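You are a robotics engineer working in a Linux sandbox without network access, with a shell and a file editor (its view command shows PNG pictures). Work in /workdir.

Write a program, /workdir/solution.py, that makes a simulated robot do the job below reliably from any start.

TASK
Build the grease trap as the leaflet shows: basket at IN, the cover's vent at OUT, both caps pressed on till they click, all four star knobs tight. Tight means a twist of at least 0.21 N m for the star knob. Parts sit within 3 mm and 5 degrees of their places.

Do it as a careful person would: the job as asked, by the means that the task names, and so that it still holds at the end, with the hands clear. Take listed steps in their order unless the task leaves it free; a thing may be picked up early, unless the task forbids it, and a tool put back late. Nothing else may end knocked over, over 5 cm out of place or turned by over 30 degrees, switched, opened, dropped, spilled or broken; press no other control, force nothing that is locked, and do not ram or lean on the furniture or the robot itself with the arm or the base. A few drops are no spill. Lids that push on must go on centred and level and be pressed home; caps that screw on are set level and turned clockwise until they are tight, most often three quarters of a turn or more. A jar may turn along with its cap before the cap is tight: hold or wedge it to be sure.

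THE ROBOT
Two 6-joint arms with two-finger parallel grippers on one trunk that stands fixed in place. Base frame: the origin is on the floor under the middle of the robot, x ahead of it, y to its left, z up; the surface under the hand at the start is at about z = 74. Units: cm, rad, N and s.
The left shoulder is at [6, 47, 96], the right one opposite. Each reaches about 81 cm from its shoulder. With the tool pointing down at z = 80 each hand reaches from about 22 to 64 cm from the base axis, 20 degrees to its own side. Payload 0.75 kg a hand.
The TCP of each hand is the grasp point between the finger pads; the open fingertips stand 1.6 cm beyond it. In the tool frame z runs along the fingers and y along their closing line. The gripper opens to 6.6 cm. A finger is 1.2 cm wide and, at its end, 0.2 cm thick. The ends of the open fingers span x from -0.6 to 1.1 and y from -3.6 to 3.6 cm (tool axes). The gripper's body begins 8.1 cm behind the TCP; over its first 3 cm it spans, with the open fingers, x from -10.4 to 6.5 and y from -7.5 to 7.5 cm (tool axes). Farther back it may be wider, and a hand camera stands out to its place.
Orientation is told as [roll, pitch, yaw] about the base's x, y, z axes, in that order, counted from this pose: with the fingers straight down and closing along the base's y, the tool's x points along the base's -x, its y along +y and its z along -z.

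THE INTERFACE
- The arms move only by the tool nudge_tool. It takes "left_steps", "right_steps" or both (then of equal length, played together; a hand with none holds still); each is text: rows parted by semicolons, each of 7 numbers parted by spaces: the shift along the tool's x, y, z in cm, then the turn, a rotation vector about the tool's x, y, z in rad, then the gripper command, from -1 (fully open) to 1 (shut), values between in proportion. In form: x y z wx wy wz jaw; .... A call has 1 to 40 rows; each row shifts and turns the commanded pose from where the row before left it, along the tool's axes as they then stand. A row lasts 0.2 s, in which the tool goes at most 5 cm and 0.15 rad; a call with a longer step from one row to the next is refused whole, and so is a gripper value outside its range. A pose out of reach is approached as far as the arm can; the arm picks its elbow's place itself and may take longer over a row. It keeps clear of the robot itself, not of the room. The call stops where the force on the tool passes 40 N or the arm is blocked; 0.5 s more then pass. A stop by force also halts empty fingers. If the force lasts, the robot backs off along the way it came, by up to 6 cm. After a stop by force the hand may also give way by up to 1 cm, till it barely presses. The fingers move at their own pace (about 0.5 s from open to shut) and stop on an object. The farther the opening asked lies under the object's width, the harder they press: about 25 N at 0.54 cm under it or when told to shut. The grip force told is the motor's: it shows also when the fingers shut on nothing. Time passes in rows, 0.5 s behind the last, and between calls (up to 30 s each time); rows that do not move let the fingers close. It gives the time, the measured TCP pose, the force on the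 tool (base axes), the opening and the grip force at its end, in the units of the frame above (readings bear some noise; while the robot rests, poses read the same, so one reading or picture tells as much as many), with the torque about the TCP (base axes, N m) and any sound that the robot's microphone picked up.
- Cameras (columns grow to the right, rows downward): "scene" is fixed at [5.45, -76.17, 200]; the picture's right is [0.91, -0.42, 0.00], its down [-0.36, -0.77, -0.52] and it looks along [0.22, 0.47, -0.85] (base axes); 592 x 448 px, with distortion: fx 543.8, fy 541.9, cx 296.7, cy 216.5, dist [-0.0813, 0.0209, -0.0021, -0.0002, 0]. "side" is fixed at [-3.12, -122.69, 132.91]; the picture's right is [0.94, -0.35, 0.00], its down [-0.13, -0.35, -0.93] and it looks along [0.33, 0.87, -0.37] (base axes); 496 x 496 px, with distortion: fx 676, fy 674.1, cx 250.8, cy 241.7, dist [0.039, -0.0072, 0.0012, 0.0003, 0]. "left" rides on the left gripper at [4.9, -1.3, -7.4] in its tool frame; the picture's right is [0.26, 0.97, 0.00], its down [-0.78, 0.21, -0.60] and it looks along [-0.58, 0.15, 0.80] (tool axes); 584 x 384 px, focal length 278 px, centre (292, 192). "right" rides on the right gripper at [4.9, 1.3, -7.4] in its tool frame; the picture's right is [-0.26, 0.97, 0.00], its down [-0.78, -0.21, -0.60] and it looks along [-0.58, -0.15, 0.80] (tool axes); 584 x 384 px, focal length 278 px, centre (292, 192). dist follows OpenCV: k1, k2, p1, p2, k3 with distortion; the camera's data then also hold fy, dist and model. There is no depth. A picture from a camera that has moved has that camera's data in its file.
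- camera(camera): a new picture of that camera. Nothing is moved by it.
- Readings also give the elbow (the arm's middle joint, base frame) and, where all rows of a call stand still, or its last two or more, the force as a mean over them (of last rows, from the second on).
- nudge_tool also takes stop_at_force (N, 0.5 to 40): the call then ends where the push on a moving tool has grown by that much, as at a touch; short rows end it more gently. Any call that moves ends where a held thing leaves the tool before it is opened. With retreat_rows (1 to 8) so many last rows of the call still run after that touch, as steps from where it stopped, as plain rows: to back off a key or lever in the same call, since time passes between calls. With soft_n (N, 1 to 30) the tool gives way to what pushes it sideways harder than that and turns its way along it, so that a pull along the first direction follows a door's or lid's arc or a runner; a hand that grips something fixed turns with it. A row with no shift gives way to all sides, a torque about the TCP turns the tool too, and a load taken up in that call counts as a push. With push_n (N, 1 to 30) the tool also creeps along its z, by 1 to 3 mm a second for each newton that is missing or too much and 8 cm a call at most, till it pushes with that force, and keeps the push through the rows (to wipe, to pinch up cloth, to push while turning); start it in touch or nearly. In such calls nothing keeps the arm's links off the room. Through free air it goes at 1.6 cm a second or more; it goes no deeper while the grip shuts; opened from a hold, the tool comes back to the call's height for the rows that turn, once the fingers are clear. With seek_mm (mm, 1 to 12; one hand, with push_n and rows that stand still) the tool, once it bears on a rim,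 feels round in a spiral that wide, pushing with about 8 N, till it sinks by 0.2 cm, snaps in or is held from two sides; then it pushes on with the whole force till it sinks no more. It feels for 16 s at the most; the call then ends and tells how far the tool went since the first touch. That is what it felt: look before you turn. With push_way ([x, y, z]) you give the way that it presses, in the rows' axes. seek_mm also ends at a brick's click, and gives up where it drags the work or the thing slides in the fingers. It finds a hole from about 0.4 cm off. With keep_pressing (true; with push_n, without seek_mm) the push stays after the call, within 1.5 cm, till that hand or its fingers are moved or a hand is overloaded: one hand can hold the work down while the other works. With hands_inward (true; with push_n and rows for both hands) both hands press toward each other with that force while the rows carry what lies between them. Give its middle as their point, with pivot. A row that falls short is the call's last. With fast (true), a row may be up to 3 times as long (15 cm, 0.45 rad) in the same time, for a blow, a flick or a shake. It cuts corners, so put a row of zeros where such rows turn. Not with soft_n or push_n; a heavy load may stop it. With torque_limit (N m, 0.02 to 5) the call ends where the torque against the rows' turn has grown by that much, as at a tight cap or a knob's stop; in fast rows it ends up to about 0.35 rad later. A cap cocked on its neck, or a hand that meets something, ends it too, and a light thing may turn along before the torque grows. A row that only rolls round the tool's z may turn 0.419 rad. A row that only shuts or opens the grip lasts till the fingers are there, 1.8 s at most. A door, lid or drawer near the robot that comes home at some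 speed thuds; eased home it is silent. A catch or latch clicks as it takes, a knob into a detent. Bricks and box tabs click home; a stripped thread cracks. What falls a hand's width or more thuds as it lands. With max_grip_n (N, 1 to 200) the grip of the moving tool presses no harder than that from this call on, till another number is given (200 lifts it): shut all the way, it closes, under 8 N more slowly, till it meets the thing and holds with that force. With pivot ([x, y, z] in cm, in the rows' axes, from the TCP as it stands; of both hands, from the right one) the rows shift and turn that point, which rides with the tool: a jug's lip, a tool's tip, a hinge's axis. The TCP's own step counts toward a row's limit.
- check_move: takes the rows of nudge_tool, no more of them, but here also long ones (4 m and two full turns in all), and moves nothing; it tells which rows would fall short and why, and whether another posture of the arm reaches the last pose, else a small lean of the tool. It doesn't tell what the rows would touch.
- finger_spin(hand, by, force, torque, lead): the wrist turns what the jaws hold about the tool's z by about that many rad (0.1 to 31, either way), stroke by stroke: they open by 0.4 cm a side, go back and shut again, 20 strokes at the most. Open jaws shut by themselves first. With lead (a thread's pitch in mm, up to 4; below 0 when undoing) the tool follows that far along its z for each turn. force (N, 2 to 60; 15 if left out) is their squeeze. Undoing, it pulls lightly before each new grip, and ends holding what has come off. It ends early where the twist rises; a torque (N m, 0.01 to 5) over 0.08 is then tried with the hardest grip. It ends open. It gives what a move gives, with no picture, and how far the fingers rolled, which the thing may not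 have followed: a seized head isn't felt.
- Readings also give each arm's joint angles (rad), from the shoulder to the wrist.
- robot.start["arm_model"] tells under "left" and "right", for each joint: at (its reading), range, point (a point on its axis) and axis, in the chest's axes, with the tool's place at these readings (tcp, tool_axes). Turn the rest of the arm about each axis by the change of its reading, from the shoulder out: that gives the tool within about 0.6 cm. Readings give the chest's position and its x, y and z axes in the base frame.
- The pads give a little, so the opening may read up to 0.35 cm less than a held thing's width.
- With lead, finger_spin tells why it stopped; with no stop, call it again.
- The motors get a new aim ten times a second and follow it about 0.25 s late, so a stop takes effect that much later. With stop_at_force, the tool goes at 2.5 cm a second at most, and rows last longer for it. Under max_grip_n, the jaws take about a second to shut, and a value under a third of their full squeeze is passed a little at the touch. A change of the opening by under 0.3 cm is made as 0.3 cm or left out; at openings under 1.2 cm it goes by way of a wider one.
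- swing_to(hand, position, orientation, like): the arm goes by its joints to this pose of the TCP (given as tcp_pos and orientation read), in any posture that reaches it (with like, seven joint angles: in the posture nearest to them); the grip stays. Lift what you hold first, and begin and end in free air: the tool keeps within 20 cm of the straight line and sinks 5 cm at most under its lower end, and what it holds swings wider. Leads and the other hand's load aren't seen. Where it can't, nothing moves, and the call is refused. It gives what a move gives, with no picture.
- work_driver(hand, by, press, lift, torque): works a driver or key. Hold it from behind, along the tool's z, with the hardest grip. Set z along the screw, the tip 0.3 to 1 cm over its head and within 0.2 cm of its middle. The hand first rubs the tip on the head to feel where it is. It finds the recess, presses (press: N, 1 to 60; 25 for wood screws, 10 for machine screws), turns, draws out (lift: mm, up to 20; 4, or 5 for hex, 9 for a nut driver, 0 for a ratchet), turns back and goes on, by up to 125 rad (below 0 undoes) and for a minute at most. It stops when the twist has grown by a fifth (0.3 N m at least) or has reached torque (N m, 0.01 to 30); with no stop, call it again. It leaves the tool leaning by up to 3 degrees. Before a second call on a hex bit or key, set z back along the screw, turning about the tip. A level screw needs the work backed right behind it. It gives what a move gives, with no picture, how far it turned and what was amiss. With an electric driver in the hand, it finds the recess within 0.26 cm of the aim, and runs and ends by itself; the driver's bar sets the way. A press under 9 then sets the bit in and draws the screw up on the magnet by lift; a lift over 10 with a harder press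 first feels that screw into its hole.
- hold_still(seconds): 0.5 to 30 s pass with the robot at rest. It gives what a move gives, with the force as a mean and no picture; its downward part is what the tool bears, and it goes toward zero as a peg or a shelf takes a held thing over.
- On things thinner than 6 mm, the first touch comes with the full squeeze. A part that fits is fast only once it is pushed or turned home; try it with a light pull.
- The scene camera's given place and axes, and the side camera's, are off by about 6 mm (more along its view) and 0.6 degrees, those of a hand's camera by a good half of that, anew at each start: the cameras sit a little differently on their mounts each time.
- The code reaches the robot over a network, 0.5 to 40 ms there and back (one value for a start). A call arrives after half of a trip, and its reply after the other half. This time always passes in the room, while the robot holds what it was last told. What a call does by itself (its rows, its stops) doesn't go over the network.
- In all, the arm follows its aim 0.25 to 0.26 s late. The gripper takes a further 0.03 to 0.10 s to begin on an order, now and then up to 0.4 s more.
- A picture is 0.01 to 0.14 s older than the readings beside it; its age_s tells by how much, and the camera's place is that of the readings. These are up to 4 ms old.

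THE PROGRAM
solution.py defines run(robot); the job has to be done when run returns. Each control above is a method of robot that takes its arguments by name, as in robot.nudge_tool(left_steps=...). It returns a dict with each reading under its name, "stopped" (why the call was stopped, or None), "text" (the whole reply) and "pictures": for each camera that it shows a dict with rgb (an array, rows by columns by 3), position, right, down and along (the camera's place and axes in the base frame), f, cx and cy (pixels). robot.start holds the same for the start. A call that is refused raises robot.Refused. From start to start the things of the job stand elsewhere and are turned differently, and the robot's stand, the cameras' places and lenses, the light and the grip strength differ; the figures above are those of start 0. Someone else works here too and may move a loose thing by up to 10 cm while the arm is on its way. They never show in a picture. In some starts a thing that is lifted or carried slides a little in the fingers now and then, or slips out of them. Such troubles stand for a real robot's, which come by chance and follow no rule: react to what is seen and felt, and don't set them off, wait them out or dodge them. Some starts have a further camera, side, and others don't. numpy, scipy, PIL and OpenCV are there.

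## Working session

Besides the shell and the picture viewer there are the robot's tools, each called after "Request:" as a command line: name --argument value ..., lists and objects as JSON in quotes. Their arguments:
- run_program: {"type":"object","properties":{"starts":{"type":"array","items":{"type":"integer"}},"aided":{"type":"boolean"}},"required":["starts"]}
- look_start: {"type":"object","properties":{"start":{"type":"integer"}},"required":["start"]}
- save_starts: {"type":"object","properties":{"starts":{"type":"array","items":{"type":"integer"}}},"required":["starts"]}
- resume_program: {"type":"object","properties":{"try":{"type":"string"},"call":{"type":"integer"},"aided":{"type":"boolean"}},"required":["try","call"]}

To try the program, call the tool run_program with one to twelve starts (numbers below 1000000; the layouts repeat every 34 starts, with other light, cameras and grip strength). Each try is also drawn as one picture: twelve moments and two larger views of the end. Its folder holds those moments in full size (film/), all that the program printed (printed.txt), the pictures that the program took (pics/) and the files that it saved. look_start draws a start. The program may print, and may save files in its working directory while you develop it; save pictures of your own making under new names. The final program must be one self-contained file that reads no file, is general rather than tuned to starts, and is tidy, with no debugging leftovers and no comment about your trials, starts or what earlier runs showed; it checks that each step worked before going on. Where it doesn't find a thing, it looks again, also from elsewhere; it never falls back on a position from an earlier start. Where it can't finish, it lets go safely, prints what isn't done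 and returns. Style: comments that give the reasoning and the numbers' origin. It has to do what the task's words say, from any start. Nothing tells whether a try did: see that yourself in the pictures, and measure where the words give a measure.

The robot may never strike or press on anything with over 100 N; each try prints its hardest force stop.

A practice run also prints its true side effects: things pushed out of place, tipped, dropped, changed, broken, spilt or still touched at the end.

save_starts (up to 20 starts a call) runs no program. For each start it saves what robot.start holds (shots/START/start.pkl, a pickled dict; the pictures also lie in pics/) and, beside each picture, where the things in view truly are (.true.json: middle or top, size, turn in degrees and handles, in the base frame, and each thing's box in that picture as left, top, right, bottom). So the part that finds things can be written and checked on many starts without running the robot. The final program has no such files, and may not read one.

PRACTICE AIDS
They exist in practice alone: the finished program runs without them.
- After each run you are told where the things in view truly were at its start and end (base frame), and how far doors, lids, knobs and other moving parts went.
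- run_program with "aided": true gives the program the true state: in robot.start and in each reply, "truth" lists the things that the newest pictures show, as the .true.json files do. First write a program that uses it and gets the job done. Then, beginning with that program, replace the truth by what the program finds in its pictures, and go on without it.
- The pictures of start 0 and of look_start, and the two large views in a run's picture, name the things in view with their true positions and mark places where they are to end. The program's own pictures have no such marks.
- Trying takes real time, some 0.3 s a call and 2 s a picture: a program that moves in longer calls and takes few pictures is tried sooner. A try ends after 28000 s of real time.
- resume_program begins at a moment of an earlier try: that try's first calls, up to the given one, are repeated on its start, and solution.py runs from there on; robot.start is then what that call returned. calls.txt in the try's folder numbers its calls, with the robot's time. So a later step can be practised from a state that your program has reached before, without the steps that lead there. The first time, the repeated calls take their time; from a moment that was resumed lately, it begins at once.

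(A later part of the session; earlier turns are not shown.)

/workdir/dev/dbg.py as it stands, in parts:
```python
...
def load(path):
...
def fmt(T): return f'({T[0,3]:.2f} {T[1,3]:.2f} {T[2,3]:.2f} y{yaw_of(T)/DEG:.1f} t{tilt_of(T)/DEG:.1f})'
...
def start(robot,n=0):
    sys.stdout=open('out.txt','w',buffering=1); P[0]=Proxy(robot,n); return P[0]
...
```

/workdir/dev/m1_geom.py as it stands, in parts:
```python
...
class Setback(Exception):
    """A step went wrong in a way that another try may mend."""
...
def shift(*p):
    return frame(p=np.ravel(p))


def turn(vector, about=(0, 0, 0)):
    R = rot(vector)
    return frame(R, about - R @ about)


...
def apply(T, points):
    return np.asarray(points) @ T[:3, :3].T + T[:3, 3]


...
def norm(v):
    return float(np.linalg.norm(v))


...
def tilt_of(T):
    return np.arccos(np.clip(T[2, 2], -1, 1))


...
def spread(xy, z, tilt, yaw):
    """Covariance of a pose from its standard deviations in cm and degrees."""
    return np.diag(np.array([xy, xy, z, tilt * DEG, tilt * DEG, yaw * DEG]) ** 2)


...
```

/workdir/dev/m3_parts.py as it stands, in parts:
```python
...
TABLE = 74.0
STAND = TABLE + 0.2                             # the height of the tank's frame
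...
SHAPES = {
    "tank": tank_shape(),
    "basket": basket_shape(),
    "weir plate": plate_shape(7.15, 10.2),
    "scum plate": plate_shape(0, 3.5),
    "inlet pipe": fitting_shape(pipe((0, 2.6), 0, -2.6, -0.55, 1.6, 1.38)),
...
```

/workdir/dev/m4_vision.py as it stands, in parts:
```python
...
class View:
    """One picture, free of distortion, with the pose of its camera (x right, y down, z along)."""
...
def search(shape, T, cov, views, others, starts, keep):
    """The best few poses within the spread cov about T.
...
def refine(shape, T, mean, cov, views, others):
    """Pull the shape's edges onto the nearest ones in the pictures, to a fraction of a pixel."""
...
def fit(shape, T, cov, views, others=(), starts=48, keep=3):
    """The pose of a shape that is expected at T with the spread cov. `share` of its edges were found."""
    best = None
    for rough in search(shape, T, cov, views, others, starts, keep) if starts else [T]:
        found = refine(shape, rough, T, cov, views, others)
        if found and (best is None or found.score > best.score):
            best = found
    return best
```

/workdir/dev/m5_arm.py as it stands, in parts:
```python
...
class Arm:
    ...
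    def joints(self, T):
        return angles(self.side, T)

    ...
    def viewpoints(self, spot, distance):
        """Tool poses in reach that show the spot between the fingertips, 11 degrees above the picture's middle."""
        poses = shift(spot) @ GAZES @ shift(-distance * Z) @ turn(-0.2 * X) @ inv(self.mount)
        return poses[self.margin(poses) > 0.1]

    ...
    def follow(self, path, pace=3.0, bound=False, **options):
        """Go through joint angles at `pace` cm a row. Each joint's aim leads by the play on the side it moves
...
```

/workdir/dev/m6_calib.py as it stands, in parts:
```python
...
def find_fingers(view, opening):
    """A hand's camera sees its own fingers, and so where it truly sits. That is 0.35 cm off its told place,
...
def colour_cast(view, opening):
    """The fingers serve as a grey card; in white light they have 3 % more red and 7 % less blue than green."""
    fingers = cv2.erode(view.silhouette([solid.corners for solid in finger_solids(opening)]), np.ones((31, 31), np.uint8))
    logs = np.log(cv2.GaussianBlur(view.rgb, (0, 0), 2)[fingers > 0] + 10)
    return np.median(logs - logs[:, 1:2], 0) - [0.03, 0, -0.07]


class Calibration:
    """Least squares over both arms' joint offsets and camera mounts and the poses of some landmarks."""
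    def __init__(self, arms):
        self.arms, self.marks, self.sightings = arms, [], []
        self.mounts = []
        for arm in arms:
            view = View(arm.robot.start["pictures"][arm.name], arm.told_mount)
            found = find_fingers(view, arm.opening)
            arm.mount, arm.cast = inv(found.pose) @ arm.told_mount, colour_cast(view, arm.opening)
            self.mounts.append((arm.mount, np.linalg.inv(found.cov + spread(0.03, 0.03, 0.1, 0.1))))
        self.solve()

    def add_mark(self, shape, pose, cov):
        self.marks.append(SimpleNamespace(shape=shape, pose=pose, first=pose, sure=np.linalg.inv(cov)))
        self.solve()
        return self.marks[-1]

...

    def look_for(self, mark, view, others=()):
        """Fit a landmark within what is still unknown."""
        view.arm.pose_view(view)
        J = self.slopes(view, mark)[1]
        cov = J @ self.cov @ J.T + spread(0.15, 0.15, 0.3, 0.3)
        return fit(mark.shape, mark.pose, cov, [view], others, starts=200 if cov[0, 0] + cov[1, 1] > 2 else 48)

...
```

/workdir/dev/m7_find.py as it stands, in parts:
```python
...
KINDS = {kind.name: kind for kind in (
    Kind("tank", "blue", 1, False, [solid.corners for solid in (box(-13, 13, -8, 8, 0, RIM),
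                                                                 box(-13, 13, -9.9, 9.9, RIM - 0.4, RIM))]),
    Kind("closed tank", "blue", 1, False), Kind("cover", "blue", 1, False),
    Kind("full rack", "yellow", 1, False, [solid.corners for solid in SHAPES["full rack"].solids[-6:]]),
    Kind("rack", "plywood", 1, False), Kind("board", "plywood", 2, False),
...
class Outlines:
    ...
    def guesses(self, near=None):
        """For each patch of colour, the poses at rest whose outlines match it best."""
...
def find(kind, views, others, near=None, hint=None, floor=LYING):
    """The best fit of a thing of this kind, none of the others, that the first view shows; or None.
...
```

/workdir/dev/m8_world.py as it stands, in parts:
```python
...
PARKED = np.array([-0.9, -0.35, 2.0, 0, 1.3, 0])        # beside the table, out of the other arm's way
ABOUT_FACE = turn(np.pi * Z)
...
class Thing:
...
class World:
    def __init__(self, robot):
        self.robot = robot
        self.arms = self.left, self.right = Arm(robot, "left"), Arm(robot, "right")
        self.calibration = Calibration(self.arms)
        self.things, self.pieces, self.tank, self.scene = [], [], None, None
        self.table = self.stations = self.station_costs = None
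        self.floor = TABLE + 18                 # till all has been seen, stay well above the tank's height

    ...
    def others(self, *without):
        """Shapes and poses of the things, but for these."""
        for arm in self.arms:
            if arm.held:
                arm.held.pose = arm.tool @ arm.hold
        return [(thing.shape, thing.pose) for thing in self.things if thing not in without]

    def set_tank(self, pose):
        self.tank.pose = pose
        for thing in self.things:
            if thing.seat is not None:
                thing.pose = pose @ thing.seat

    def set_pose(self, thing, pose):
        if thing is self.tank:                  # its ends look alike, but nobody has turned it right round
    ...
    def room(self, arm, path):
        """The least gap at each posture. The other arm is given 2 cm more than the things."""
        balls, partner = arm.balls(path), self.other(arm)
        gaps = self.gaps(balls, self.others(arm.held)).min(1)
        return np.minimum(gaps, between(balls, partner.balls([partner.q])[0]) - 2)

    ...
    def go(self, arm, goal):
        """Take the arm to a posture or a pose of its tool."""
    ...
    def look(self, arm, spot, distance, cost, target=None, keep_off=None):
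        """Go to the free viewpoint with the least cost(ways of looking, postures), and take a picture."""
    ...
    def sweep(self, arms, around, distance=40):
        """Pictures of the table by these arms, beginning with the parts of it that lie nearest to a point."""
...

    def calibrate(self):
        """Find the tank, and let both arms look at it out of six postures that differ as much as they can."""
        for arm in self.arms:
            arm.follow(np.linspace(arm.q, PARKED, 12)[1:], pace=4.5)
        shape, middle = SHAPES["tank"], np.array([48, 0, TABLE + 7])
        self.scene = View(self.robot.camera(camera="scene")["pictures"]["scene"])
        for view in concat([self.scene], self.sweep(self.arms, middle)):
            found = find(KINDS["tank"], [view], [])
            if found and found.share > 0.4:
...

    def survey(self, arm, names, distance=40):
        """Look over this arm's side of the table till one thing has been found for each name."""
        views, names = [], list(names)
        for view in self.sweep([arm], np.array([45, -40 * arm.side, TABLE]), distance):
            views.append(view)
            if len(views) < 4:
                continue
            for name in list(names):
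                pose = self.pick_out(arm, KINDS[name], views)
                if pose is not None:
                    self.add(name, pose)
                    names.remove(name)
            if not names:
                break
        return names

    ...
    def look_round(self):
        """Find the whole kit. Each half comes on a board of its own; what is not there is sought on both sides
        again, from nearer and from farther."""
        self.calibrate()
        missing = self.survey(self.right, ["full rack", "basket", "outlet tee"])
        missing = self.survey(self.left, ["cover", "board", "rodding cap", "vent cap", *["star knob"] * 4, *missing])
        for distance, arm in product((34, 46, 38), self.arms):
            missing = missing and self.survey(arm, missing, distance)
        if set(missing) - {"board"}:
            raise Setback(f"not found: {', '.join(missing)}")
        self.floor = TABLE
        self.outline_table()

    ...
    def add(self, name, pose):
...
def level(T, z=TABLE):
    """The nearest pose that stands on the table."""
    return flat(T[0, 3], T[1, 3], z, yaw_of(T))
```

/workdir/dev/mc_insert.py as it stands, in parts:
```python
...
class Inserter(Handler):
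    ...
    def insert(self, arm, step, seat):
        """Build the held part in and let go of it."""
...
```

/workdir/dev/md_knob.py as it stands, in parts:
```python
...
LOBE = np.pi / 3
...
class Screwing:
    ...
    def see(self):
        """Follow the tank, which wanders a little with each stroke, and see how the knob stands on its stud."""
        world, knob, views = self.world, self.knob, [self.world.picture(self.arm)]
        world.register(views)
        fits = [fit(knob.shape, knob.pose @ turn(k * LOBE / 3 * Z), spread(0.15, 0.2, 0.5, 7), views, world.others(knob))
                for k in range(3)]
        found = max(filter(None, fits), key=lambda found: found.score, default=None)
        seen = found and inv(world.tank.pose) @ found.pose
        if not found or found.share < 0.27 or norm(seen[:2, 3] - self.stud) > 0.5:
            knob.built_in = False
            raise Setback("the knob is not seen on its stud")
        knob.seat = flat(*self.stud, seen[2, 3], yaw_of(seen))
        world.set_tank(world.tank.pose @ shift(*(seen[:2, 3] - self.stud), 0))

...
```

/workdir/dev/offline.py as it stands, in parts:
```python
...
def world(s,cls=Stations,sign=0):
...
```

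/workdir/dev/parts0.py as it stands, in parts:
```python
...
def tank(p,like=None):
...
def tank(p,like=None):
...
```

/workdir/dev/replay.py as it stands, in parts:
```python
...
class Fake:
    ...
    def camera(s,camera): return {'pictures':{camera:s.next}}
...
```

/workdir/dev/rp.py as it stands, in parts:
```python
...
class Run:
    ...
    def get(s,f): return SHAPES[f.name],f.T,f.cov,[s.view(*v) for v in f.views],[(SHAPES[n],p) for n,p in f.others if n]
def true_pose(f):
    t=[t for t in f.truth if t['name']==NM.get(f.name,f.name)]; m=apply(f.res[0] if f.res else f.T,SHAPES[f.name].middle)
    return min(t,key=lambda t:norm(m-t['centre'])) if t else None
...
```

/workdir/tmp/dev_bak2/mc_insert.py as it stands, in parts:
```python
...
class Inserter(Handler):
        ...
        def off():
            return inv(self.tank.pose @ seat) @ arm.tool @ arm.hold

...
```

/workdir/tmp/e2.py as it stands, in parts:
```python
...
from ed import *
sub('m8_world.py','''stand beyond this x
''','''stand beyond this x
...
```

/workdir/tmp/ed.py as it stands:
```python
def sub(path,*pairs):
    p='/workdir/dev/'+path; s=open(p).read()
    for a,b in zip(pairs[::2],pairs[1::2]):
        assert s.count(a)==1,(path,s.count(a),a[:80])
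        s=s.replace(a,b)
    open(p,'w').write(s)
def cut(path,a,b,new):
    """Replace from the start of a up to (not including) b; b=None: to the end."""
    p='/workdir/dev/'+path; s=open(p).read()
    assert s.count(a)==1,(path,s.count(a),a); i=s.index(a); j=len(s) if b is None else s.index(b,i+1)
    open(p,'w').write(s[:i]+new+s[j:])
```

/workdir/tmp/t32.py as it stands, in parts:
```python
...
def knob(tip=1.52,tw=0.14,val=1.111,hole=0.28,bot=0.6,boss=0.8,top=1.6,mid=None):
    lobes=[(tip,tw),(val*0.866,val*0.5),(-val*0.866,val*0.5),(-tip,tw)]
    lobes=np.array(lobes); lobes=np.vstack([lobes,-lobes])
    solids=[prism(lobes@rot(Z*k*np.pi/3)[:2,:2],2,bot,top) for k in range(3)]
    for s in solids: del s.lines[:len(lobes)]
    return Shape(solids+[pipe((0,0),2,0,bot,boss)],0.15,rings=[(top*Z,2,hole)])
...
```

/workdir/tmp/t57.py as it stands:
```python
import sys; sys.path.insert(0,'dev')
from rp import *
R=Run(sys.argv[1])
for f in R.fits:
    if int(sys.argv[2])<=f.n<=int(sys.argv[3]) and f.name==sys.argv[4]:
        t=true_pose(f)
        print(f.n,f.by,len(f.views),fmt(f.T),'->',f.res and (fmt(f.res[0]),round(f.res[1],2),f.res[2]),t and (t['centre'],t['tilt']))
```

```bash
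cd /workdir && export OMP_NUM_THREADS=1 && cat > tmp/t84.py <<'E'
import sys; sys.path.insert(0,'dev')
from rp import *
for d in sorted(glob.glob('runs/03[5-9]*')+glob.glob('runs/04[1-5]*')):
    if not os.path.exists(d+'/fits.pkl'): continue
    f=open(d+'/fits.pkl','rb'); out={}
    try:
        while 1:
            x=pickle.load(f)
            if 'new' in x: continue
            if x['n']>45: break
            if x['name']=='tank' and x['by']=='<genexpr>': out.setdefault(x['n'],[]).append(x['res'][1])
    except EOFError: pass
    print(d[5:],' '.join('%2d'%(100*max(v)) for v in out.values()))
E
python tmp/t84.py | awk '{m=100; for(i=2;i<=NF;i++) if($i<m) m=$i; if (m<50 || NR%6==0) print}'; cat dev/m7_find.py; python - <<'E'
import pickle,numpy as np,sys
sys.path.insert(0,'/workdir/dev')
from me_main import *
for k in (0,1,5,9):
    s=pickle.load(open(f'/workdir/shots/{k}/start.pkl','rb'))
    a=Arm(SimpleNamespace(start=s),'left'); print(a.told_mount[:3].round(3).ravel(),s['pictures']['left']['f'])
E
```

```text
035_start109 67 66 61 66 64 64 50 49 50 48 52 50
037_start113 57 58 59 52 53 57 47 51 48 47 50 45
037_start114 62 58 62 58 61 54 49 42 43 47 46 49
037_start115 70 75 67 70 66 75 62 63 59 69 56 57
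037_start118 47 44 42 43 41 52 60 57 57 59 63 62
038_start120 63 64 60 64 69 63 53 51 49 53 53 54
038_start121 60 62 69 57 57 54 58 59 56 56 58 62
038_start122 44 43 47 45 46 46 60 65 63 60 58 61
038_start123 48 52 54 51 49 49 58 58 56 56 57 60
038_start126 46 47 53 46 49 47 51 59 59 52 54 57
038_start127 60 56 54 57 62 62 61 56 56 55 57 62
038_start131 54 49 52 54 49 50 47 49 43 51 46 46
039_start121 60 62 62 57 59 54 57 61 57 56 58 62
039_start122 44 44 46 46 46 46 59 65 64 60 57 61
039_start123 47 52 54 53 48 49 57 58 54 56 58 60
039_start126 47 47 53 46 50 49 52 59 60 53 55 57
039_start127 62 56 54 56 63 61 61 56 56 54 56 60
041_start167 57 48 45 48 47 52 63 56 58 60 55 60
043_start166 56 56 54 52 51 55 49 47 51 50 48 49
044_start107 68 64 60 67 69 66 69 61 63 61 62 67
045_start174 47 48 50 47 53 51 60 59 62 58 65 67
045_start175 48 43 36 44 44 46 57 53 53 52 53 58
045_start181 57 56 56 52 52 52 49 53 50 49 52 48
045_start182 40 37 40 35 37 39 48 63 68 70 64 39
045_start185 59 59 60 57 54 57 58 56 58 59 58 58
from m6_calib import *
# ======================================================================================
# Finding: a part's colour tells where it is, its outline how it lies, its edges the exact pose.
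# ======================================================================================
LYING = TABLE + 0.4                             # loose things lie on the table, or 0.8 cm higher on a board


def rest_poses(shape, turns):
    """The ways in which a shape with this many like sides can lie on the plane z = 0."""
    grid = shape.middle + shape.half * np.random.default_rng(0).uniform(-1, 1, (20000, 3))
    weight = grid[shape.depth(grid) > 0].mean(0)
    planes = ConvexHull(shape.corners).equations
    heights = -(planes[:, :3] @ weight + planes[:, 3])
    downs, poses = [], []
    for k in np.argsort(heights):
        down = planes[k, :3]
        # It stays on a face if its centre of weight is over that face, or all but.
        if ((planes[:, :3] @ (weight + heights[k] * down) + planes[:, 3]).max() < 0.02
                and all(down @ rot(Z * n * 2 * np.pi / turns) @ d < 0.97 for d in downs for n in range(turns))):
            downs.append(down)
            axis = unit(np.cross(down, -Z)) if abs(down[2]) < 0.9999 else X
            poses.append(frame(rot(axis * np.arccos(np.clip(-down[2], -1, 1))), -planes[k, 3] * Z))
    return poses


class Kind:
    """What a sort of thing looks like. It is the same after 1 / turns of a turn about its z."""

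    def __init__(self, name, colour, turns, tumbles=True, painted=None):
        self.name, self.colour, self.turns, self.shape = name, colour, turns, SHAPES[name]
        self.rests = rest_poses(self.shape, turns) if tumbles else [np.eye(4)]
        self.bodies = [solid.corners for solid in self.shape.solids]
        self.painted = painted or self.bodies
        self.filled = False                     # whether other parts hide much of its colour
        # For keeping clear of other things: points 1.2 cm apart on its edges, and 2.5 cm apart in between.
        grids = np.vstack([list(product(*(np.linspace(a, b, int((b - a) / 2.5) + 2) for a, b in zip(c.min(0), c.max(0)))))
                           for c in self.bodies])
        points = np.vstack([self.shape.points, grids[self.shape.depth(grids) > -0.01]])
        self.balls = np.pad(points[np.unique(np.floor(points / 1.2), axis=0, return_index=True)[1]], ((0, 0), (0, 1)))


def rack_slot(k):
    return shift(RACK_SLOTS[k], 7.5, 0.8)


RACK_STAND = shift(-8.0, -9.0, 2.0)
PLATES = ("weir plate", "weir plate", "scum plate", "scum plate")       # as they come in the rack
SHAPES["full rack"] = joined([(SHAPES["rack"], np.eye(4)),
                              *((SHAPES[name], rack_slot(k)) for k, name in enumerate(PLATES))], 0.7)
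KINDS = {kind.name: kind for kind in (
    Kind("tank", "blue", 1, False, [solid.corners for solid in (box(-13, 13, -8, 8, 0, RIM),
                                                                 box(-13, 13, -9.9, 9.9, RIM - 0.4, RIM))]),
    Kind("closed tank", "blue", 1, False), Kind("cover", "blue", 1, False),
    Kind("full rack", "yellow", 1, False, [solid.corners for solid in SHAPES["full rack"].solids[-6:]]),
    Kind("rack", "plywood", 1, False), Kind("board", "plywood", 2, False),
    Kind("basket", "orange", 2), Kind("weir plate", "pale", 2), Kind("scum plate", "yellow", 2),
    Kind("inlet pipe", "grey", 2), Kind("outlet tee", "dark", 1), Kind("star knob", "dark", 6),
    Kind("rodding cap", "red", 12), Kind("vent cap", "green", 12))}


def in_work_area(points):
    """The hands reach no farther; the leaflet and the box of cloths with their like colours lie beyond."""
    return (points[..., 0] > 20) & (points[..., 0] < 77) & (np.abs(points[..., 1]) < 72)


def colours(view):
    """Masks by colour ratios, which neither shade nor exposure changes. The limits lie midway between the
    kit's colours; the greys are told from the table's wood as this picture shows it."""
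    r, g, b = (np.log(cv2.GaussianBlur(view.rgb, (0, 0), 0.8) + 10) - view.cast).transpose(2, 0, 1)
    red, blue, warm, value = r - g, b - g, r - b, view.rgb.mean(2)
    masks = {"blue": binary_fill_holes(warm < -0.15),           # tank and cover bear white labels
             "green": (red < -0.2) & (blue < -0.2), "red": (red > 0.5) & (blue > -0.35 * red),
             "orange": (red > 0.33) & (blue < -0.3 * red) & (blue > -1.9 * red),
             "yellow": (red > 0) & (blue < -0.5) & (blue < -2.3 * red)}
    spots = view.on_plane(np.indices(value.shape)[::-1].transpose(1, 2, 0), TABLE)
    wood = view.free & in_work_area(spots) & (warm > 0.15) & (warm < 0.65) & (red > 0) & (value > 60)
    tone, light = (np.percentile(warm[wood], 40), np.percentile(value[wood], 60)) if wood.any() else (0.25, 180)
    wood &= (warm > 0.62 * tone) & (value > 0.6 * light)
    wood = cv2.morphologyEx(wood.astype(np.uint8), cv2.MORPH_OPEN, np.ones((5, 5), np.uint8))
    table = np.zeros_like(wood)                 # the floor beyond it is grey as well
    if wood.any():
        cv2.fillConvexPoly(table, cv2.convexHull(cv2.findNonZero(wood)), 1)
        masks["plywood"] = (wood > 0) & (cv2.blur(blue, (5, 5)) < np.percentile(blue[wood > 0], 75) - 0.07)
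    masks["table"] = table > 0
    plain = (warm > -0.2) & (red > -0.2) & (red < 0.3)
    masks["grey"] = plain & ((warm < 0.45 * tone) | (warm < 0.9 * tone) & (value < 0.58 * light))
    masks["dark"], masks["pale"] = masks["grey"] & (value < 0.8 * light), masks["grey"] & (value > 0.6 * light)
    return masks


class Outlines:
    """Where a picture has a kind's colour, and where it would if the thing lay there, on a floor this high."""

    def __init__(self, view, kind, others, floor=LYING):
        self.view, self.kind, self.floor = view, kind, floor
        if view.colours is None:
            view.colours = colours(view)
        bodies = [apply(T, solid.corners) for shape, T in others for solid in shape.solids]
        above = [body for body in bodies if body[:, 2].max() > floor + 0.7]
        under = view.silhouette([body for body in bodies if abs(body[:, 2].max() - floor) < 0.7]) > 0
        self.known = view.free & (cv2.dilate(view.silhouette(above), np.ones((5, 5), np.uint8)) == 0)
        if floor > LYING:
            self.known &= under
        elif kind.colour in ("dark", "grey", "pale"):
            self.known &= under | view.colours["table"]
        elif kind.colour == "plywood":          # the other board looks the same
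            self.known &= ~under
        self.mask = self.known & view.colours.get(kind.colour, False)
        if kind.filled:
            gaudy = self.known & np.any([view.colours[name] for name in ("blue", "orange", "yellow", "red")], 0)
            gaudy = cv2.morphologyEx(gaudy.astype(np.uint8), cv2.MORPH_OPEN, np.ones((3, 3), np.uint8))
            gaudy = cv2.morphologyEx(gaudy, cv2.MORPH_CLOSE, np.ones((21, 21), np.uint8))
            for contour in cv2.findContours(gaudy, cv2.RETR_EXTERNAL, cv2.CHAIN_APPROX_SIMPLE)[0]:
                cv2.fillConvexPoly(gaudy, cv2.convexHull(contour), 1)
            self.mask = self.known & (gaudy > 0)

    def match(self, T):
        """The share of the outline at T that can be seen, and how well this and the colour cover each other."""
        outline = self.view.silhouette([apply(T, corners) for corners in self.kind.painted])
        rim = 2 * int(0.2 * np.sqrt(outline.sum())) + 1
        around = cv2.dilate(outline, np.ones((rim, rim), np.uint8)) > 0
        seen = self.known & (outline > 0)
        return seen.sum() / max(outline.sum(), 1), (seen & self.mask).sum() / max((seen | around & self.mask).sum(), 1)

    def guesses(self, near=None):
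        """For each patch of colour, the poses at rest whose outlines match it best."""
        view, kind = self.view, self.kind
        corners = np.vstack(kind.painted)
        middle, radius = (corners.min(0) + corners.max(0)) / 2, norm(np.ptp(corners, axis=0)) / 2
        floor = TABLE if kind.name.endswith(("tank", "rack", "board")) else self.floor
        rests = [(n, turn(Z * yaw) @ rest) for n, rest in enumerate(kind.rests)
                 for yaw in np.arange(0, 2 * np.pi / (kind.turns if abs(rest[2, 2]) > 0.99 else 1) - 0.01, np.pi / 12)]
        joined = cv2.dilate(self.mask.astype(np.uint8), np.ones((31, 31) if kind.colour == "plywood" else (3, 3)))
        count, labels, stats, centres = cv2.connectedComponentsWithStats(joined)
        for k in 1 + np.argsort(-stats[1:, cv2.CC_STAT_AREA]):
            spot = view.on_plane(centres[k], floor + apply(kind.rests[0], middle)[2])
            size = radius * view.f[0] / ((spot - view.pose[:3, 3]) @ view.pose[:3, 2])
            blob = self.mask & (labels == k)
            if (not in_work_area(spot) or not 0.25 * size ** 2 < blob.sum() < 9 * size ** 2 or size < 5
                    or near is not None and norm(spot[:2] - near[:2]) > radius + 2):
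                continue
            # Patch and outlines are drawn at a scale that makes the thing 40 pixels across.
            scale = 20 / size
            warp = np.c_[scale * np.eye(2), 48 - scale * centres[k]]
            patch, known = (cv2.warpAffine(cv2.GaussianBlur(a.astype(np.float32), (0, 0), 0.4 / scale), warp, (97, 97))
                            for a in (blob, self.known))
            scored = []
            for n, rest in rests:
                height = floor + apply(rest, middle)[2]
                at = view.on_plane(centres[k], height) - rest[:3, :3] @ middle
                outline = np.zeros((61, 61), np.uint8)
                for body in kind.painted:
                    pixels = (view.project(body @ rest[:3, :3].T + at) - centres[k]) * scale + 30
                    cv2.fillConvexPoly(outline, cv2.convexHull(np.rint(16 * pixels).astype(np.int32)), 1, shift=4)
                both, seen = (cv2.matchTemplate(a, outline.astype(np.float32), cv2.TM_CCORR) for a in (patch, known))
                overlaps = both / (seen + patch.sum() - both + 0.1 * (outline.sum() - seen))
                for _ in range(4 if blob.sum() > 1.15 * outline.sum() / scale ** 2 else 1):     # two things as one patch
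                    _, overlap, _, best = cv2.minMaxLoc(overlaps)
                    cv2.circle(overlaps, best, 4, 0, -1)
                    at = view.on_plane(centres[k] + (np.array(best) - 18) / scale, height) - rest[:3, :3] @ middle
                    scored.append((overlap, n, frame(rest[:3, :3], at)))
            scored.sort(key=lambda entry: -entry[0])
            room = [10] if len(kind.rests) == 1 else [2] * len(kind.rests)
            for overlap, n, T in scored:
                if room[n] and overlap > max(0.3, 0.78 * scored[0][0]):
                    room[n] -= 1
                    yield T


def find(kind, views, others, near=None, hint=None, floor=LYING):
    """The best fit of a thing of this kind, none of the others, that the first view shows; or None.
    `near` limits the search to that place, and `hint` is a pose to try besides those at rest."""
    view, best = views[0], None
    outlines = Outlines(view, kind, others, floor)
    cov = spread(0.3 + 0.05 * kind.shape.radius, 0.4, 7 if len(kind.rests) > 1 else 1, 7)
    if view.arm is None:
        cov = cov + spread(0.8, 0.5, 0.7, 0)
    elif not view.arm.calibrated:
        cov = cov + spread(2, 2, 4, 0)
    for T in [*([] if hint is None else [hint]), *outlines.guesses(near)]:
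        found = fit(kind.shape, T, cov, views, others, keep=2)
        if found and found.count > 25:
            seen, overlap = outlines.match(found.pose)
            # A small round part looks much the same from all sides; it is more likely to stand than to lie.
            found.merit = found.share * overlap ** 0.5 * min(seen / 0.6, 1) * (1 if tilt_of(found.pose) < 0.5 else 0.87)
            if found.share > 0.35 and seen > 0.35 and overlap > 0.35 and (best is None or found.merit > best.merit):
                best = found
    return best
[ 0.256 -0.775 -0.578  4.868  0.967  0.205  0.153 -1.354 -0.    -0.597
  0.802 -7.377] 278.3
[ 0.255 -0.776 -0.576  4.84   0.967  0.204  0.152 -1.221 -0.    -0.596
  0.803 -7.395] 278.3
[ 2.560e-01 -7.770e-01 -5.760e-01  4.898e+00  9.670e-01  2.060e-01
  1.510e-01 -1.299e+00  1.000e-03 -5.950e-01  8.040e-01 -7.398e+00] 278.3
[ 2.540e-01 -7.770e-01 -5.760e-01  4.890e+00  9.670e-01  2.040e-01
  1.500e-01 -1.319e+00  1.000e-03 -5.950e-01  8.040e-01 -7.406e+00] 278.3
```

```bash
cd /workdir && export OMP_NUM_THREADS=1 && python dev/rp.py 045_start182 1.0 2 6.0 9.0 20.0 28.0 >/dev/null
```

```text
(no output)
```

View /workdir/tmp/a.png

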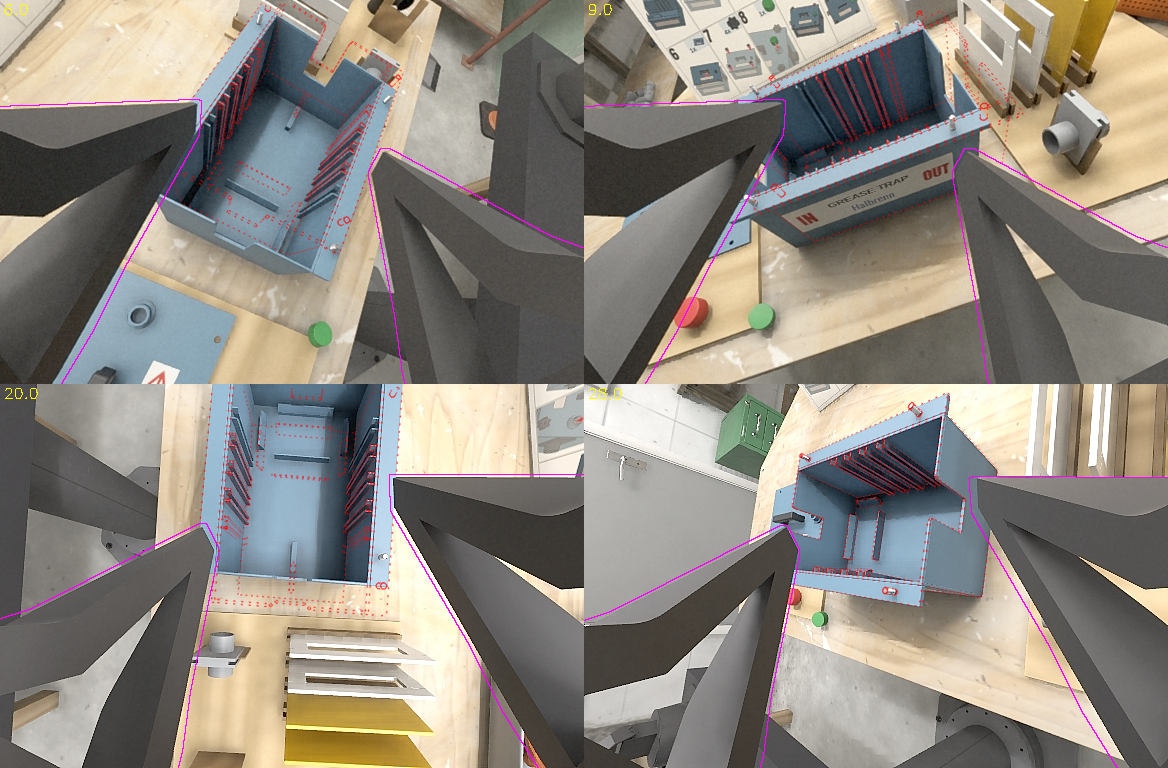

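```bash
cd /workdir && export OMP_NUM_THREADS=1 && cat > tmp/t85.py <<'E'
import sys; sys.path.insert(0,'dev')
from rp import *
from dbg import load
for d in sorted(glob.glob('runs/039*')+glob.glob('runs/04[1-5]*')):
    c=sorted(glob.glob(d+'/ck_*.pkl'),key=lambda p:int(p.split('ck_')[1][:-4]))
    if not c: continue
    w=load(c[0]); print(d[5:],len(w.calibration.marks),' '.join('%2d'%s.doubt for s in w.calibration.sightings))
E
python tmp/t85.py
```

```text
039_start120 1  3  5  3  3  6  4  1  7  4  0  3  3
039_start121 1  1  1  1  2  1  1  0  0  0  1  1  3
039_start122 1  3  4  2  6  4  5  2  2  1  3  2  5
039_start123 1  4  3  4  4  3  2  2  3  3  1  2  0
039_start124 1  1  1  1  0  1  1  5  4  3  2  4  4
039_start125 1  4  0  1  0  1  1  2  2  0  4  2  4
039_start126 1  1  4  4  2  5  3  1  5 11  2  3  3
039_start127 1  9  4  5  6  5  3  6  1  2  0  5  3
041_start164 1  3  4  1  3  2  4  2  3  0  7  5  1
041_start167 1  3  5  5  6  5 11  3  2 11  3  1  5
043_start164 1  1  7  3  2  2  3  1  3  1  4  6  1
043_start166 2  6  1  1  8  0  8  2  1 11  5  3  2
044_start105 1  2  0  3  0  0  2  1  2  5  0  6  7
044_start107 1  0  0  1  0  1  1  5  4  0  4  2  2
044_start110 1  6  2  2  5  2  4  6  1  3  6  6  1
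044_start164 1  1  8  3  2  1  4  2  5  1  3  5  0
045_start170 1  2  2  2  1  1  3  1  7  2  6  1  4
045_start171 1  5  2  2  1  3  1  1  5  5  2  4  2
045_start173 1  0  0  3  0  3  3  1  2  5  0  1  4
045_start174 1  2  2  4  5  9  2  2  4  2 14 10  5
045_start175 1  0  1  3  3  1  3  4  3  2  4  2  2
045_start178 1  6  4  3  6  3  5  5  1  6  1  6  9
045_start180 1  2  0  7  4  2  4  0  1  1  2  3  0
045_start181 1  1  2  0  0  3  1  2  3  1  1  2  3
045_start182 1 71  1  2  6 11 12 67 479 415 750 666 57
045_start185 1  0  2  2  1  6  1  1  5  3  2 11  1
```

```bash
cd /workdir && export OMP_NUM_THREADS=1 && python - <<'E'
import sys; sys.path.insert(0,'tmp')
from ed import *
cut('m8_world.py','    def calibrate(self):','    def survey(self','''    def spot_tank(self):
        """A first, rough pose of the tank."""
        self.scene = View(self.robot.camera(camera="scene")["pictures"]["scene"])
        for view in concat([self.scene], self.sweep(self.arms, np.array([48, 0, TABLE + 7]))):
            found = find(KINDS["tank"], [view], [])
            if found and found.share > 0.4:
                return found.pose
        raise Setback("the tank is nowhere to be seen")

    def calibrate(self, rough):
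        """Let both arms look at the tank out of six postures that differ as much as they can. Returns its pose,
        and whether the pictures agree on that."""
        shape, calibration, mark, votes = SHAPES["tank"], Calibration(self.arms), None, 0
        for arm in self.arms:
            used, seen = [], 0

            def cost(ways, postures):
                apart = [np.linalg.norm((postures - q) * [2, 2, 2, 1, 1.5, 0.7], axis=1) for q in used]
                return np.arccos(-ways[:, 2]) - (np.min(apart, 0) if used else 0) + (np.abs(postures[:, 5]) > 2.2)

            self.go(self.other(arm), PARKED)
            while seen < 6:
                if len(used) > 14:
                    raise Setback(f"the {arm.name} camera does not make out the tank")
                if mark is None:
                    mark, votes = calibration.add_mark(shape, level(rough, STAND), spread(2.5, 0.15, 0.1, 4)), 0
                view = self.look(arm, apply(mark.pose, 7 * Z), 37, cost)
                used.append(arm.q)
                found = calibration.look_for(mark, view)
                if found and found.share > 0.33:
                    # A fit may be a rib off. And only ribs and cradle tell IN from OUT, so all pictures vote on that.
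                    same, other = (best_of(fit(shape, found.pose @ shift(k * RIBS * X) @ way, spread(0.6, 0.6, 1.5, 1),
                                               [view]) for k in (0, -1, 1)) for way in (np.eye(4), ABOUT_FACE))
                    votes += same.score - other.score
                    other.pose = other.pose @ ABOUT_FACE
                    calibration.add(mark, view, best_of([same, other]))
                    seen += 1
                elif found := find(KINDS["tank"], [view], []):      # it has been moved
                    mark, rough, seen = None, found.pose, min(seen, 3)
            arm.calibrated = True
        return mark.pose if votes > 0 else mark.pose @ ABOUT_FACE, calibration.is_sound()

''')
sub('m8_world.py','''        self.calibrate()
''','''        for arm in self.arms:
            arm.follow(np.linspace(arm.q, PARKED, 12)[1:], pace=4.5)
        pose = self.spot_tank()
        for _ in range(3):
            pose, sound = self.calibrate(pose)
            if sound:
                break
        else:
            raise Setback("the pictures of the tank do not agree")
        self.tank = Thing("tank", pose)
        self.things = [self.tank]
''','''        self.calibration = Calibration(self.arms)
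''','')
sub('m6_calib.py','''            view = View(arm.robot.start["pictures"][arm.name], arm.told_mount)
            found = find_fingers(view, arm.opening)
            arm.mount, arm.cast = inv(found.pose) @ arm.told_mount, colour_cast(view, arm.opening)
''','''            view, opening = View(arm.robot.start["pictures"][arm.name], arm.told_mount), arm.robot.start[arm.name + "_opening"]
            found = find_fingers(view, opening)
            arm.mount, arm.cast, arm.calibrated = inv(found.pose) @ arm.told_mount, colour_cast(view, opening), False
''','''    def look_for(self''','''    def is_sound(self):
        """Right fits are off by about 6 of their variances, one for each unknown of a pose."""
        return sum(seen.doubt > 30 for seen in self.sightings) < 3

    def look_for(self''')
open('dev/m4_vision.py','a').write('''

def best_of(fits):
    return max(filter(None, fits), key=lambda found: found.score, default=None)
''')
sub('m4_vision.py','''    best = None
    for rough in search(shape, T, cov, views, others, starts, keep) if starts else [T]:
        found = refine(shape, rough, T, cov, views, others)
        if found and (best is None or found.score > best.score):
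            best = found
    return best
''','''    return best_of(refine(shape, rough, T, cov, views, others)
                   for rough in search(shape, T, cov, views, others, starts, keep))
''')
sub('md_knob.py','''        fits = [fit(knob.shape, knob.pose @ turn(k * LOBE / 3 * Z), spread(0.15, 0.2, 0.5, 7), views, world.others(knob))
                for k in range(3)]
        found = max(filter(None, fits), key=lambda found: found.score, default=None)
''','''        found = best_of(fit(knob.shape, knob.pose @ turn(k * LOBE / 3 * Z), spread(0.15, 0.2, 0.5, 7), views,
                            world.others(knob)) for k in range(3))
''')
E
grep -n "starts=0\|starts=None" dev/m*_*.py; sed -n 1,30p dev/m3_parts.py; python tmp/t57.py 045_start185 1030 1060 "vent cap" | cut -c1-190; grep "found vent" runs/045_start185/out.txt; python dev/rp.py 045_start185 4 4 1035.0:242,90,342,190 1035.1:242,90,342,190 1053.0:242,90,342,190 >/dev/null
```

```text
from m2_shape import *
# ======================================================================================
# The kit. All sizes were measured by fitting these shapes to close pictures of the parts.
# Each frame has z up when the part is built in, and x along the flow, from IN to OUT.
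# ======================================================================================
BOTH = (-1, 1)
TABLE = 74.0
STAND = TABLE + 0.2                             # the height of the tank's frame
RIM = 12.8                                      # top of the tank's walls and flanges
FLOOR = 0.3                                     # the walls are as thick
SLOTS = (-4.0, -1.1, 1.8, 4.7)
CRADLE = -8.5
NOTCH = 12.85                                   # middle of the end walls
STUDS = [(x, y) for x in (-10.0, 10.0) for y in (-8.9, 8.9)]
STUD_TOP = 14.2
FITTINGS = ("inlet pipe", "outlet tee")
RISER = -3.25                                   # the tee's upright pipe, from its plate
VENT = 9.6
LID = 0.5                                       # thickness of the cover


def tank_shape():
    solids, lines = [box(-13, 13, -8, 8, 0, FLOOR), box(7.43, 11.8, -0.3, 0.3, FLOOR, 1.45)], []
    solids += [pipe(stud, 2, RIM, STUD_TOP, 0.29) for stud in STUDS]
    for s in BOTH:
        solids += [box(-13, 13, s * 7.7, s * 8, FLOOR, RIM), box(-13, 13, s * 8, s * 9.88, RIM - 0.4, RIM),
                   box(s * 12.7, s * 13, -7.7, 7.7, FLOOR, 7)]
        lines.append(((-13, s * 8, RIM), (13, s * 8, RIM)))        # the seam between wall and flange
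        for u in BOTH:
            solids.append(prism([(u * 1.85, 7), (u * 7.7, 7), (u * 7.7, RIM), (u * 2.1, RIM), (u * 1.85, 12.4)],
1035 recognise 2 (39.87 14.63 74.00 y-1.2 t15.6) -> ('(39.87 14.51 73.83 y-0.2 t14.9)', np.float64(0.21), 92) ([40.4, 14.9, 75.4], 32)
1041 recognise 2 (40.15 15.05 74.52 y0.1 t4.8) -> ('(40.31 15.01 74.41 y0.1 t5.7)', np.float64(0.3), 90) ([40.4, 14.9, 75.4], 32)
1053 recognise 2 (40.06 15.10 74.61 y102.8 t17.5) -> ('(39.92 15.08 74.86 y102.8 t17.3)', np.float64(0.27), 102) ([40.4, 14.9, 75.4], 32)
55  found vent cap (39.87 14.63 74.00 y-1.2 t15.6) E[-0.36 -0.13 -0.63] Y-129 T32Traceback (most recent call last):
  File "/workdir/dev/rp.py", line 39, in <module>
    f=F[int(k[0]) if k else -1]; sh,T,cov,views,others=R.get(f)
      ~^^^^^^^^^^^^^^^^^^^^^^^^
IndexError: list index out of range
```

View /workdir/tmp/a.png

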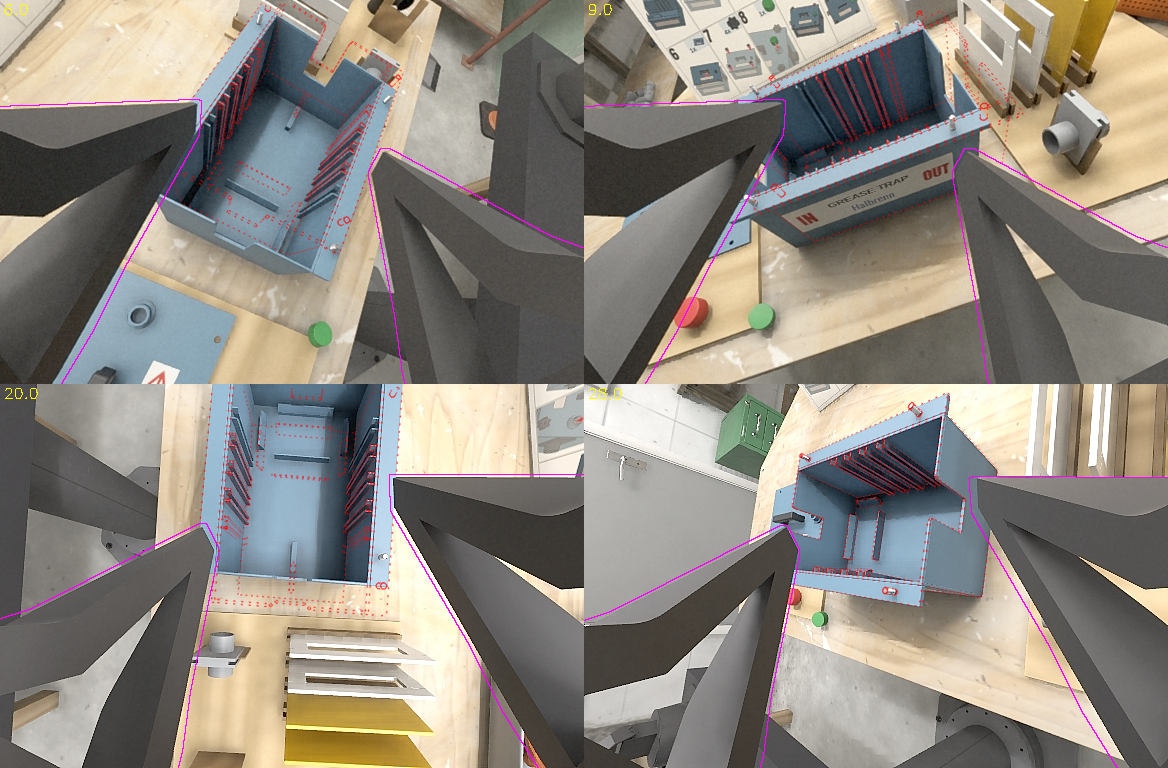

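```bash
cd /workdir && export OMP_NUM_THREADS=1 && python - <<'E'
import sys; sys.path.insert(0,'tmp')
from ed import *
sub('m3_parts.py','''SLOTS = (-4.0, -1.1, 1.8, 4.7)
''','''RIBS = 2.9                                      # from one plate's slot to the next
SLOTS = -4.0 + RIBS * np.arange(4)
''')
sub('m7_find.py','''    for T in [*([] if hint is None else [hint]), *outlines.guesses(near)]:
''','''    guesses = [*([] if hint is None else [hint]), *outlines.guesses(near)]
    if near is not None and kind.shape.radius < 3:          # a small part may lean on a board's edge
        guesses += [shift(0.2 * Z) @ turn(28 * DEG * rot(k * np.pi / 4 * Z) @ X, about=apply(T, kind.shape.middle)) @ T
                    for T in guesses[:4] for k in range(8)]
    for T in guesses:
''')
E
grep -n "SLOTS" dev/m*_*.py | cut -c1-140
cat > tmp/t86.py <<'E'
import sys; sys.path.insert(0,'dev')
from rp import *
# all close looks at small things: old result against new one
for run in sys.argv[1:]:
    R=Run(run); done=set()
    for f in R.fits:
        if f.by=='recognise' and f.name in('vent cap','rodding cap','star knob') and f.n not in done and len(done)<9:
            done.add(f.n); sh,T,cov,views,others=R.get(f); t=true_pose(f); t0=time.time()
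            if t['centre'][2]>80: continue
            r=find(KINDS[f.name],views,others,apply(T,sh.middle),T)
            print(run,f.n,f.name,'true tilt',t['tilt'],r and ('tilt %.0f share %.2f'%(tilt_of(r.pose)/DEG,r.share),(apply(r.pose,sh.middle)-t['centre']).round(2)),'%.1fs'%(time.time()-t0))
E
python tmp/t86.py 045_start185 045_start173 045_start174 045_start170
```

```text
dev/m3_parts.py:12:SLOTS = -4.0 + RIBS * np.arange(4)
dev/m3_parts.py:33:            for x in SLOTS:                                        # ribs, flared at the top
dev/m3_parts.py:95:    solids += [box(x + s * 0.4, x + s * 0.8, -0.5, 15.5, 0.8, 2.8) for x in RACK_SLOTS for s in BOTH]
dev/m3_parts.py:102:RACK_SLOTS = (-10.55, -6.95, -3.35, 0.25)
dev/m7_find.py:43:    return shift(RACK_SLOTS[k], 7.5, 0.8)
dev/m9_plan.py:22:         *(Step(name, x, 0, 0.2, 12.6, 15.0) for name, x in zip(("weir plate", "scum plate") * 2, SLOTS)),
045_start185 384 rodding cap true tilt 0 ('tilt 1 share 0.74', array([-0.08,  0.07,  0.04])) 0.9s
045_start185 470 star knob true tilt 0 ('tilt 1 share 0.76', array([-0.04,  0.07, -0.04])) 1.1s
045_start185 614 star knob true tilt 0 ('tilt 1 share 0.75', array([-0.09,  0.03, -0.08])) 1.1s
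045_start185 780 star knob true tilt 0 ('tilt 1 share 0.80', array([-0.03,  0.01, -0.1 ])) 1.1s
045_start185 790 star knob true tilt 0 None 0.2s
045_start185 796 star knob true tilt 0 ('tilt 2 share 0.73', array([-0.07, -0.05, -0.1 ])) 1.1s
045_start185 916 star knob true tilt 0 ('tilt 1 share 0.77', array([-0.12,  0.06, -0.02])) 1.1s
045_start185 1035 vent cap true tilt 32 ('tilt 34 share 0.63', array([-0.22,  0.06,  0.01])) 0.7s
045_start185 1041 vent cap true tilt 32 ('tilt 34 share 0.62', array([-0.25,  0.06,  0.03])) 0.7s
045_start173 315 rodding cap true tilt 0 ('tilt 1 share 0.74', array([ 0.27, -0.17, -0.02])) 0.9s
045_start173 405 star knob true tilt 0 ('tilt 0 share 0.83', array([ 0.38, -0.1 ,  0.07])) 1.1s
045_start173 546 star knob true tilt 0 ('tilt 1 share 0.79', array([ 0.63, -0.14, -0.02])) 1.1s
045_start173 682 star knob true tilt 0 ('tilt 1 share 0.82', array([ 0.47, -0.25,  0.02])) 1.1s
045_start173 799 star knob true tilt 0 ('tilt 1 share 0.83', array([ 0.57, -0.26, -0.02])) 1.1s
045_start173 910 vent cap true tilt 22 ('tilt 21 share 0.67', array([ 0.17, -0.08, -0.03])) 0.7s
045_start174 342 rodding cap true tilt 0 ('tilt 2 share 0.76', array([ 1.04, -0.03,  0.19])) 0.9s
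045_start174 423 star knob true tilt 0 ('tilt 2 share 0.76', array([0.9 , 0.03, 0.31])) 1.2s
045_start174 556 star knob true tilt 0 ('tilt 1 share 0.73', array([ 0.98, -0.14,  0.21])) 1.1s
045_start174 664 star knob true tilt 0 ('tilt 1 share 0.72', array([ 0.81, -0.2 ,  0.18])) 0.9s
045_start174 821 star knob true tilt 0 ('tilt 2 share 0.74', array([ 1.04, -0.07,  0.32])) 0.9s
045_start174 988 vent cap true tilt 25 ('tilt 24 share 0.75', array([ 1.11, -0.04,  0.18])) 0.6s
045_start170 334 rodding cap true tilt 0 ('tilt 5 share 0.85', array([-0.  , -0.14,  0.06])) 0.9s
045_start170 346 rodding cap true tilt 0 None 0.2s
045_start170 352 rodding cap true tilt 0 ('tilt 5 share 0.84', array([-0.03, -0.17,  0.14])) 0.9s
045_start170 417 star knob true tilt 0 ('tilt 1 share 0.79', array([ 0.06, -0.21,  0.08])) 1.0s
045_start170 542 star knob true tilt 0 ('tilt 1 share 0.76', array([ 0.04, -0.25,  0.09])) 1.2s
045_start170 658 star knob true tilt 12 ('tilt 12 share 0.70', array([ 0.06, -0.26,  0.17])) 1.1s
045_start170 806 star knob true tilt 40 ('tilt 40 share 0.67', array([ 0.05, -0.2 ,  0.13])) 1.1s
045_start170 917 vent cap true tilt 0 ('tilt 1 share 0.89', array([-0.04, -0.24,  0.  ])) 0.7s
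```

```bash
cd /workdir && export OMP_NUM_THREADS=1 && sed -n '/^715/,/^737/p' runs/045_start182/out.txt | cut -c1-170 | head -30; cat > tmp/t87.py <<'E'
import sys; sys.path.insert(0,'/workdir/dev')
from me_main import *
import dbg
from dbg import *
c=sorted(glob.glob('runs/045_start182/ck_*.pkl'),key=lambda p:int(p.split('ck_')[1][:-4]))
w=load(c[-1]); t=w.part; print(c[-1],fmt(t.pose),fmt(w.tank.pose),w.left.q,w.right.q)
for a in w.arms:
  for d in (18,22,26,30,36):
    P=a.viewpoints(t.middle,d); print(a.name,d,len(P),(w.room(a,a.joints(P))>2).sum() if len(P) else 0)
E
python tmp/t87.py
```

```text
715   confirm False 0.06 n103 (9.58 0.08 10.10 y-120.0 t0.1) E[ 0.17 -0.15 -0.03] Y21 T0 | tank (44.02 -8.91 74.32 y87.4 t1.2) E[ 0.57 -1.48  0.22] Y89 T0
721   confirm False 0.04 n98 (9.61 -0.05 10.17 y-120.0 t0.0) E[-0.27  1.08 -0.  ] Y21 T0 | tank (43.78 -7.40 74.11 y89.2 t0.3) E[ 0.38 -0.14  0.01] Y89 T0
725  rec rodding cap False (43.32 2.09 84.25 y-30.4 t0.6) E[-0.27  1.08 -0.  ] Y21 T0
rodding cap: the right hand has no place to look from
729  RECOVER False
733  rec tank True (43.76 -7.33 73.87 y89.2 t0.4) E[ 0.36 -0.09 -0.23] Y89 T0
733 === WORK 7 rodding cap
733 CK step7 1522s cpu170
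rodding cap: the right hand has no place to look from
733  RECOVER True
737  rec tank True (43.80 -7.34 73.84 y89.2 t0.3) E[ 0.39 -0.08 -0.26] Y89 T0
runs/045_start182/ck_761.pkl (46.08 -0.64 74.09 y15.1 t2.8) (43.79 -7.34 73.80 y89.2 t0.4) [-0.91 -0.33  2.02  0.04  1.28 -0.02] [ 1.    0.24  1.32 -0.03  1.38  1.1 ]
left 18 193 0
left 22 215 0
left 26 217 76
left 30 218 123
left 36 215 147
right 18 207 0
right 22 219 0
right 26 227 36
right 30 236 123
right 36 230 185
```

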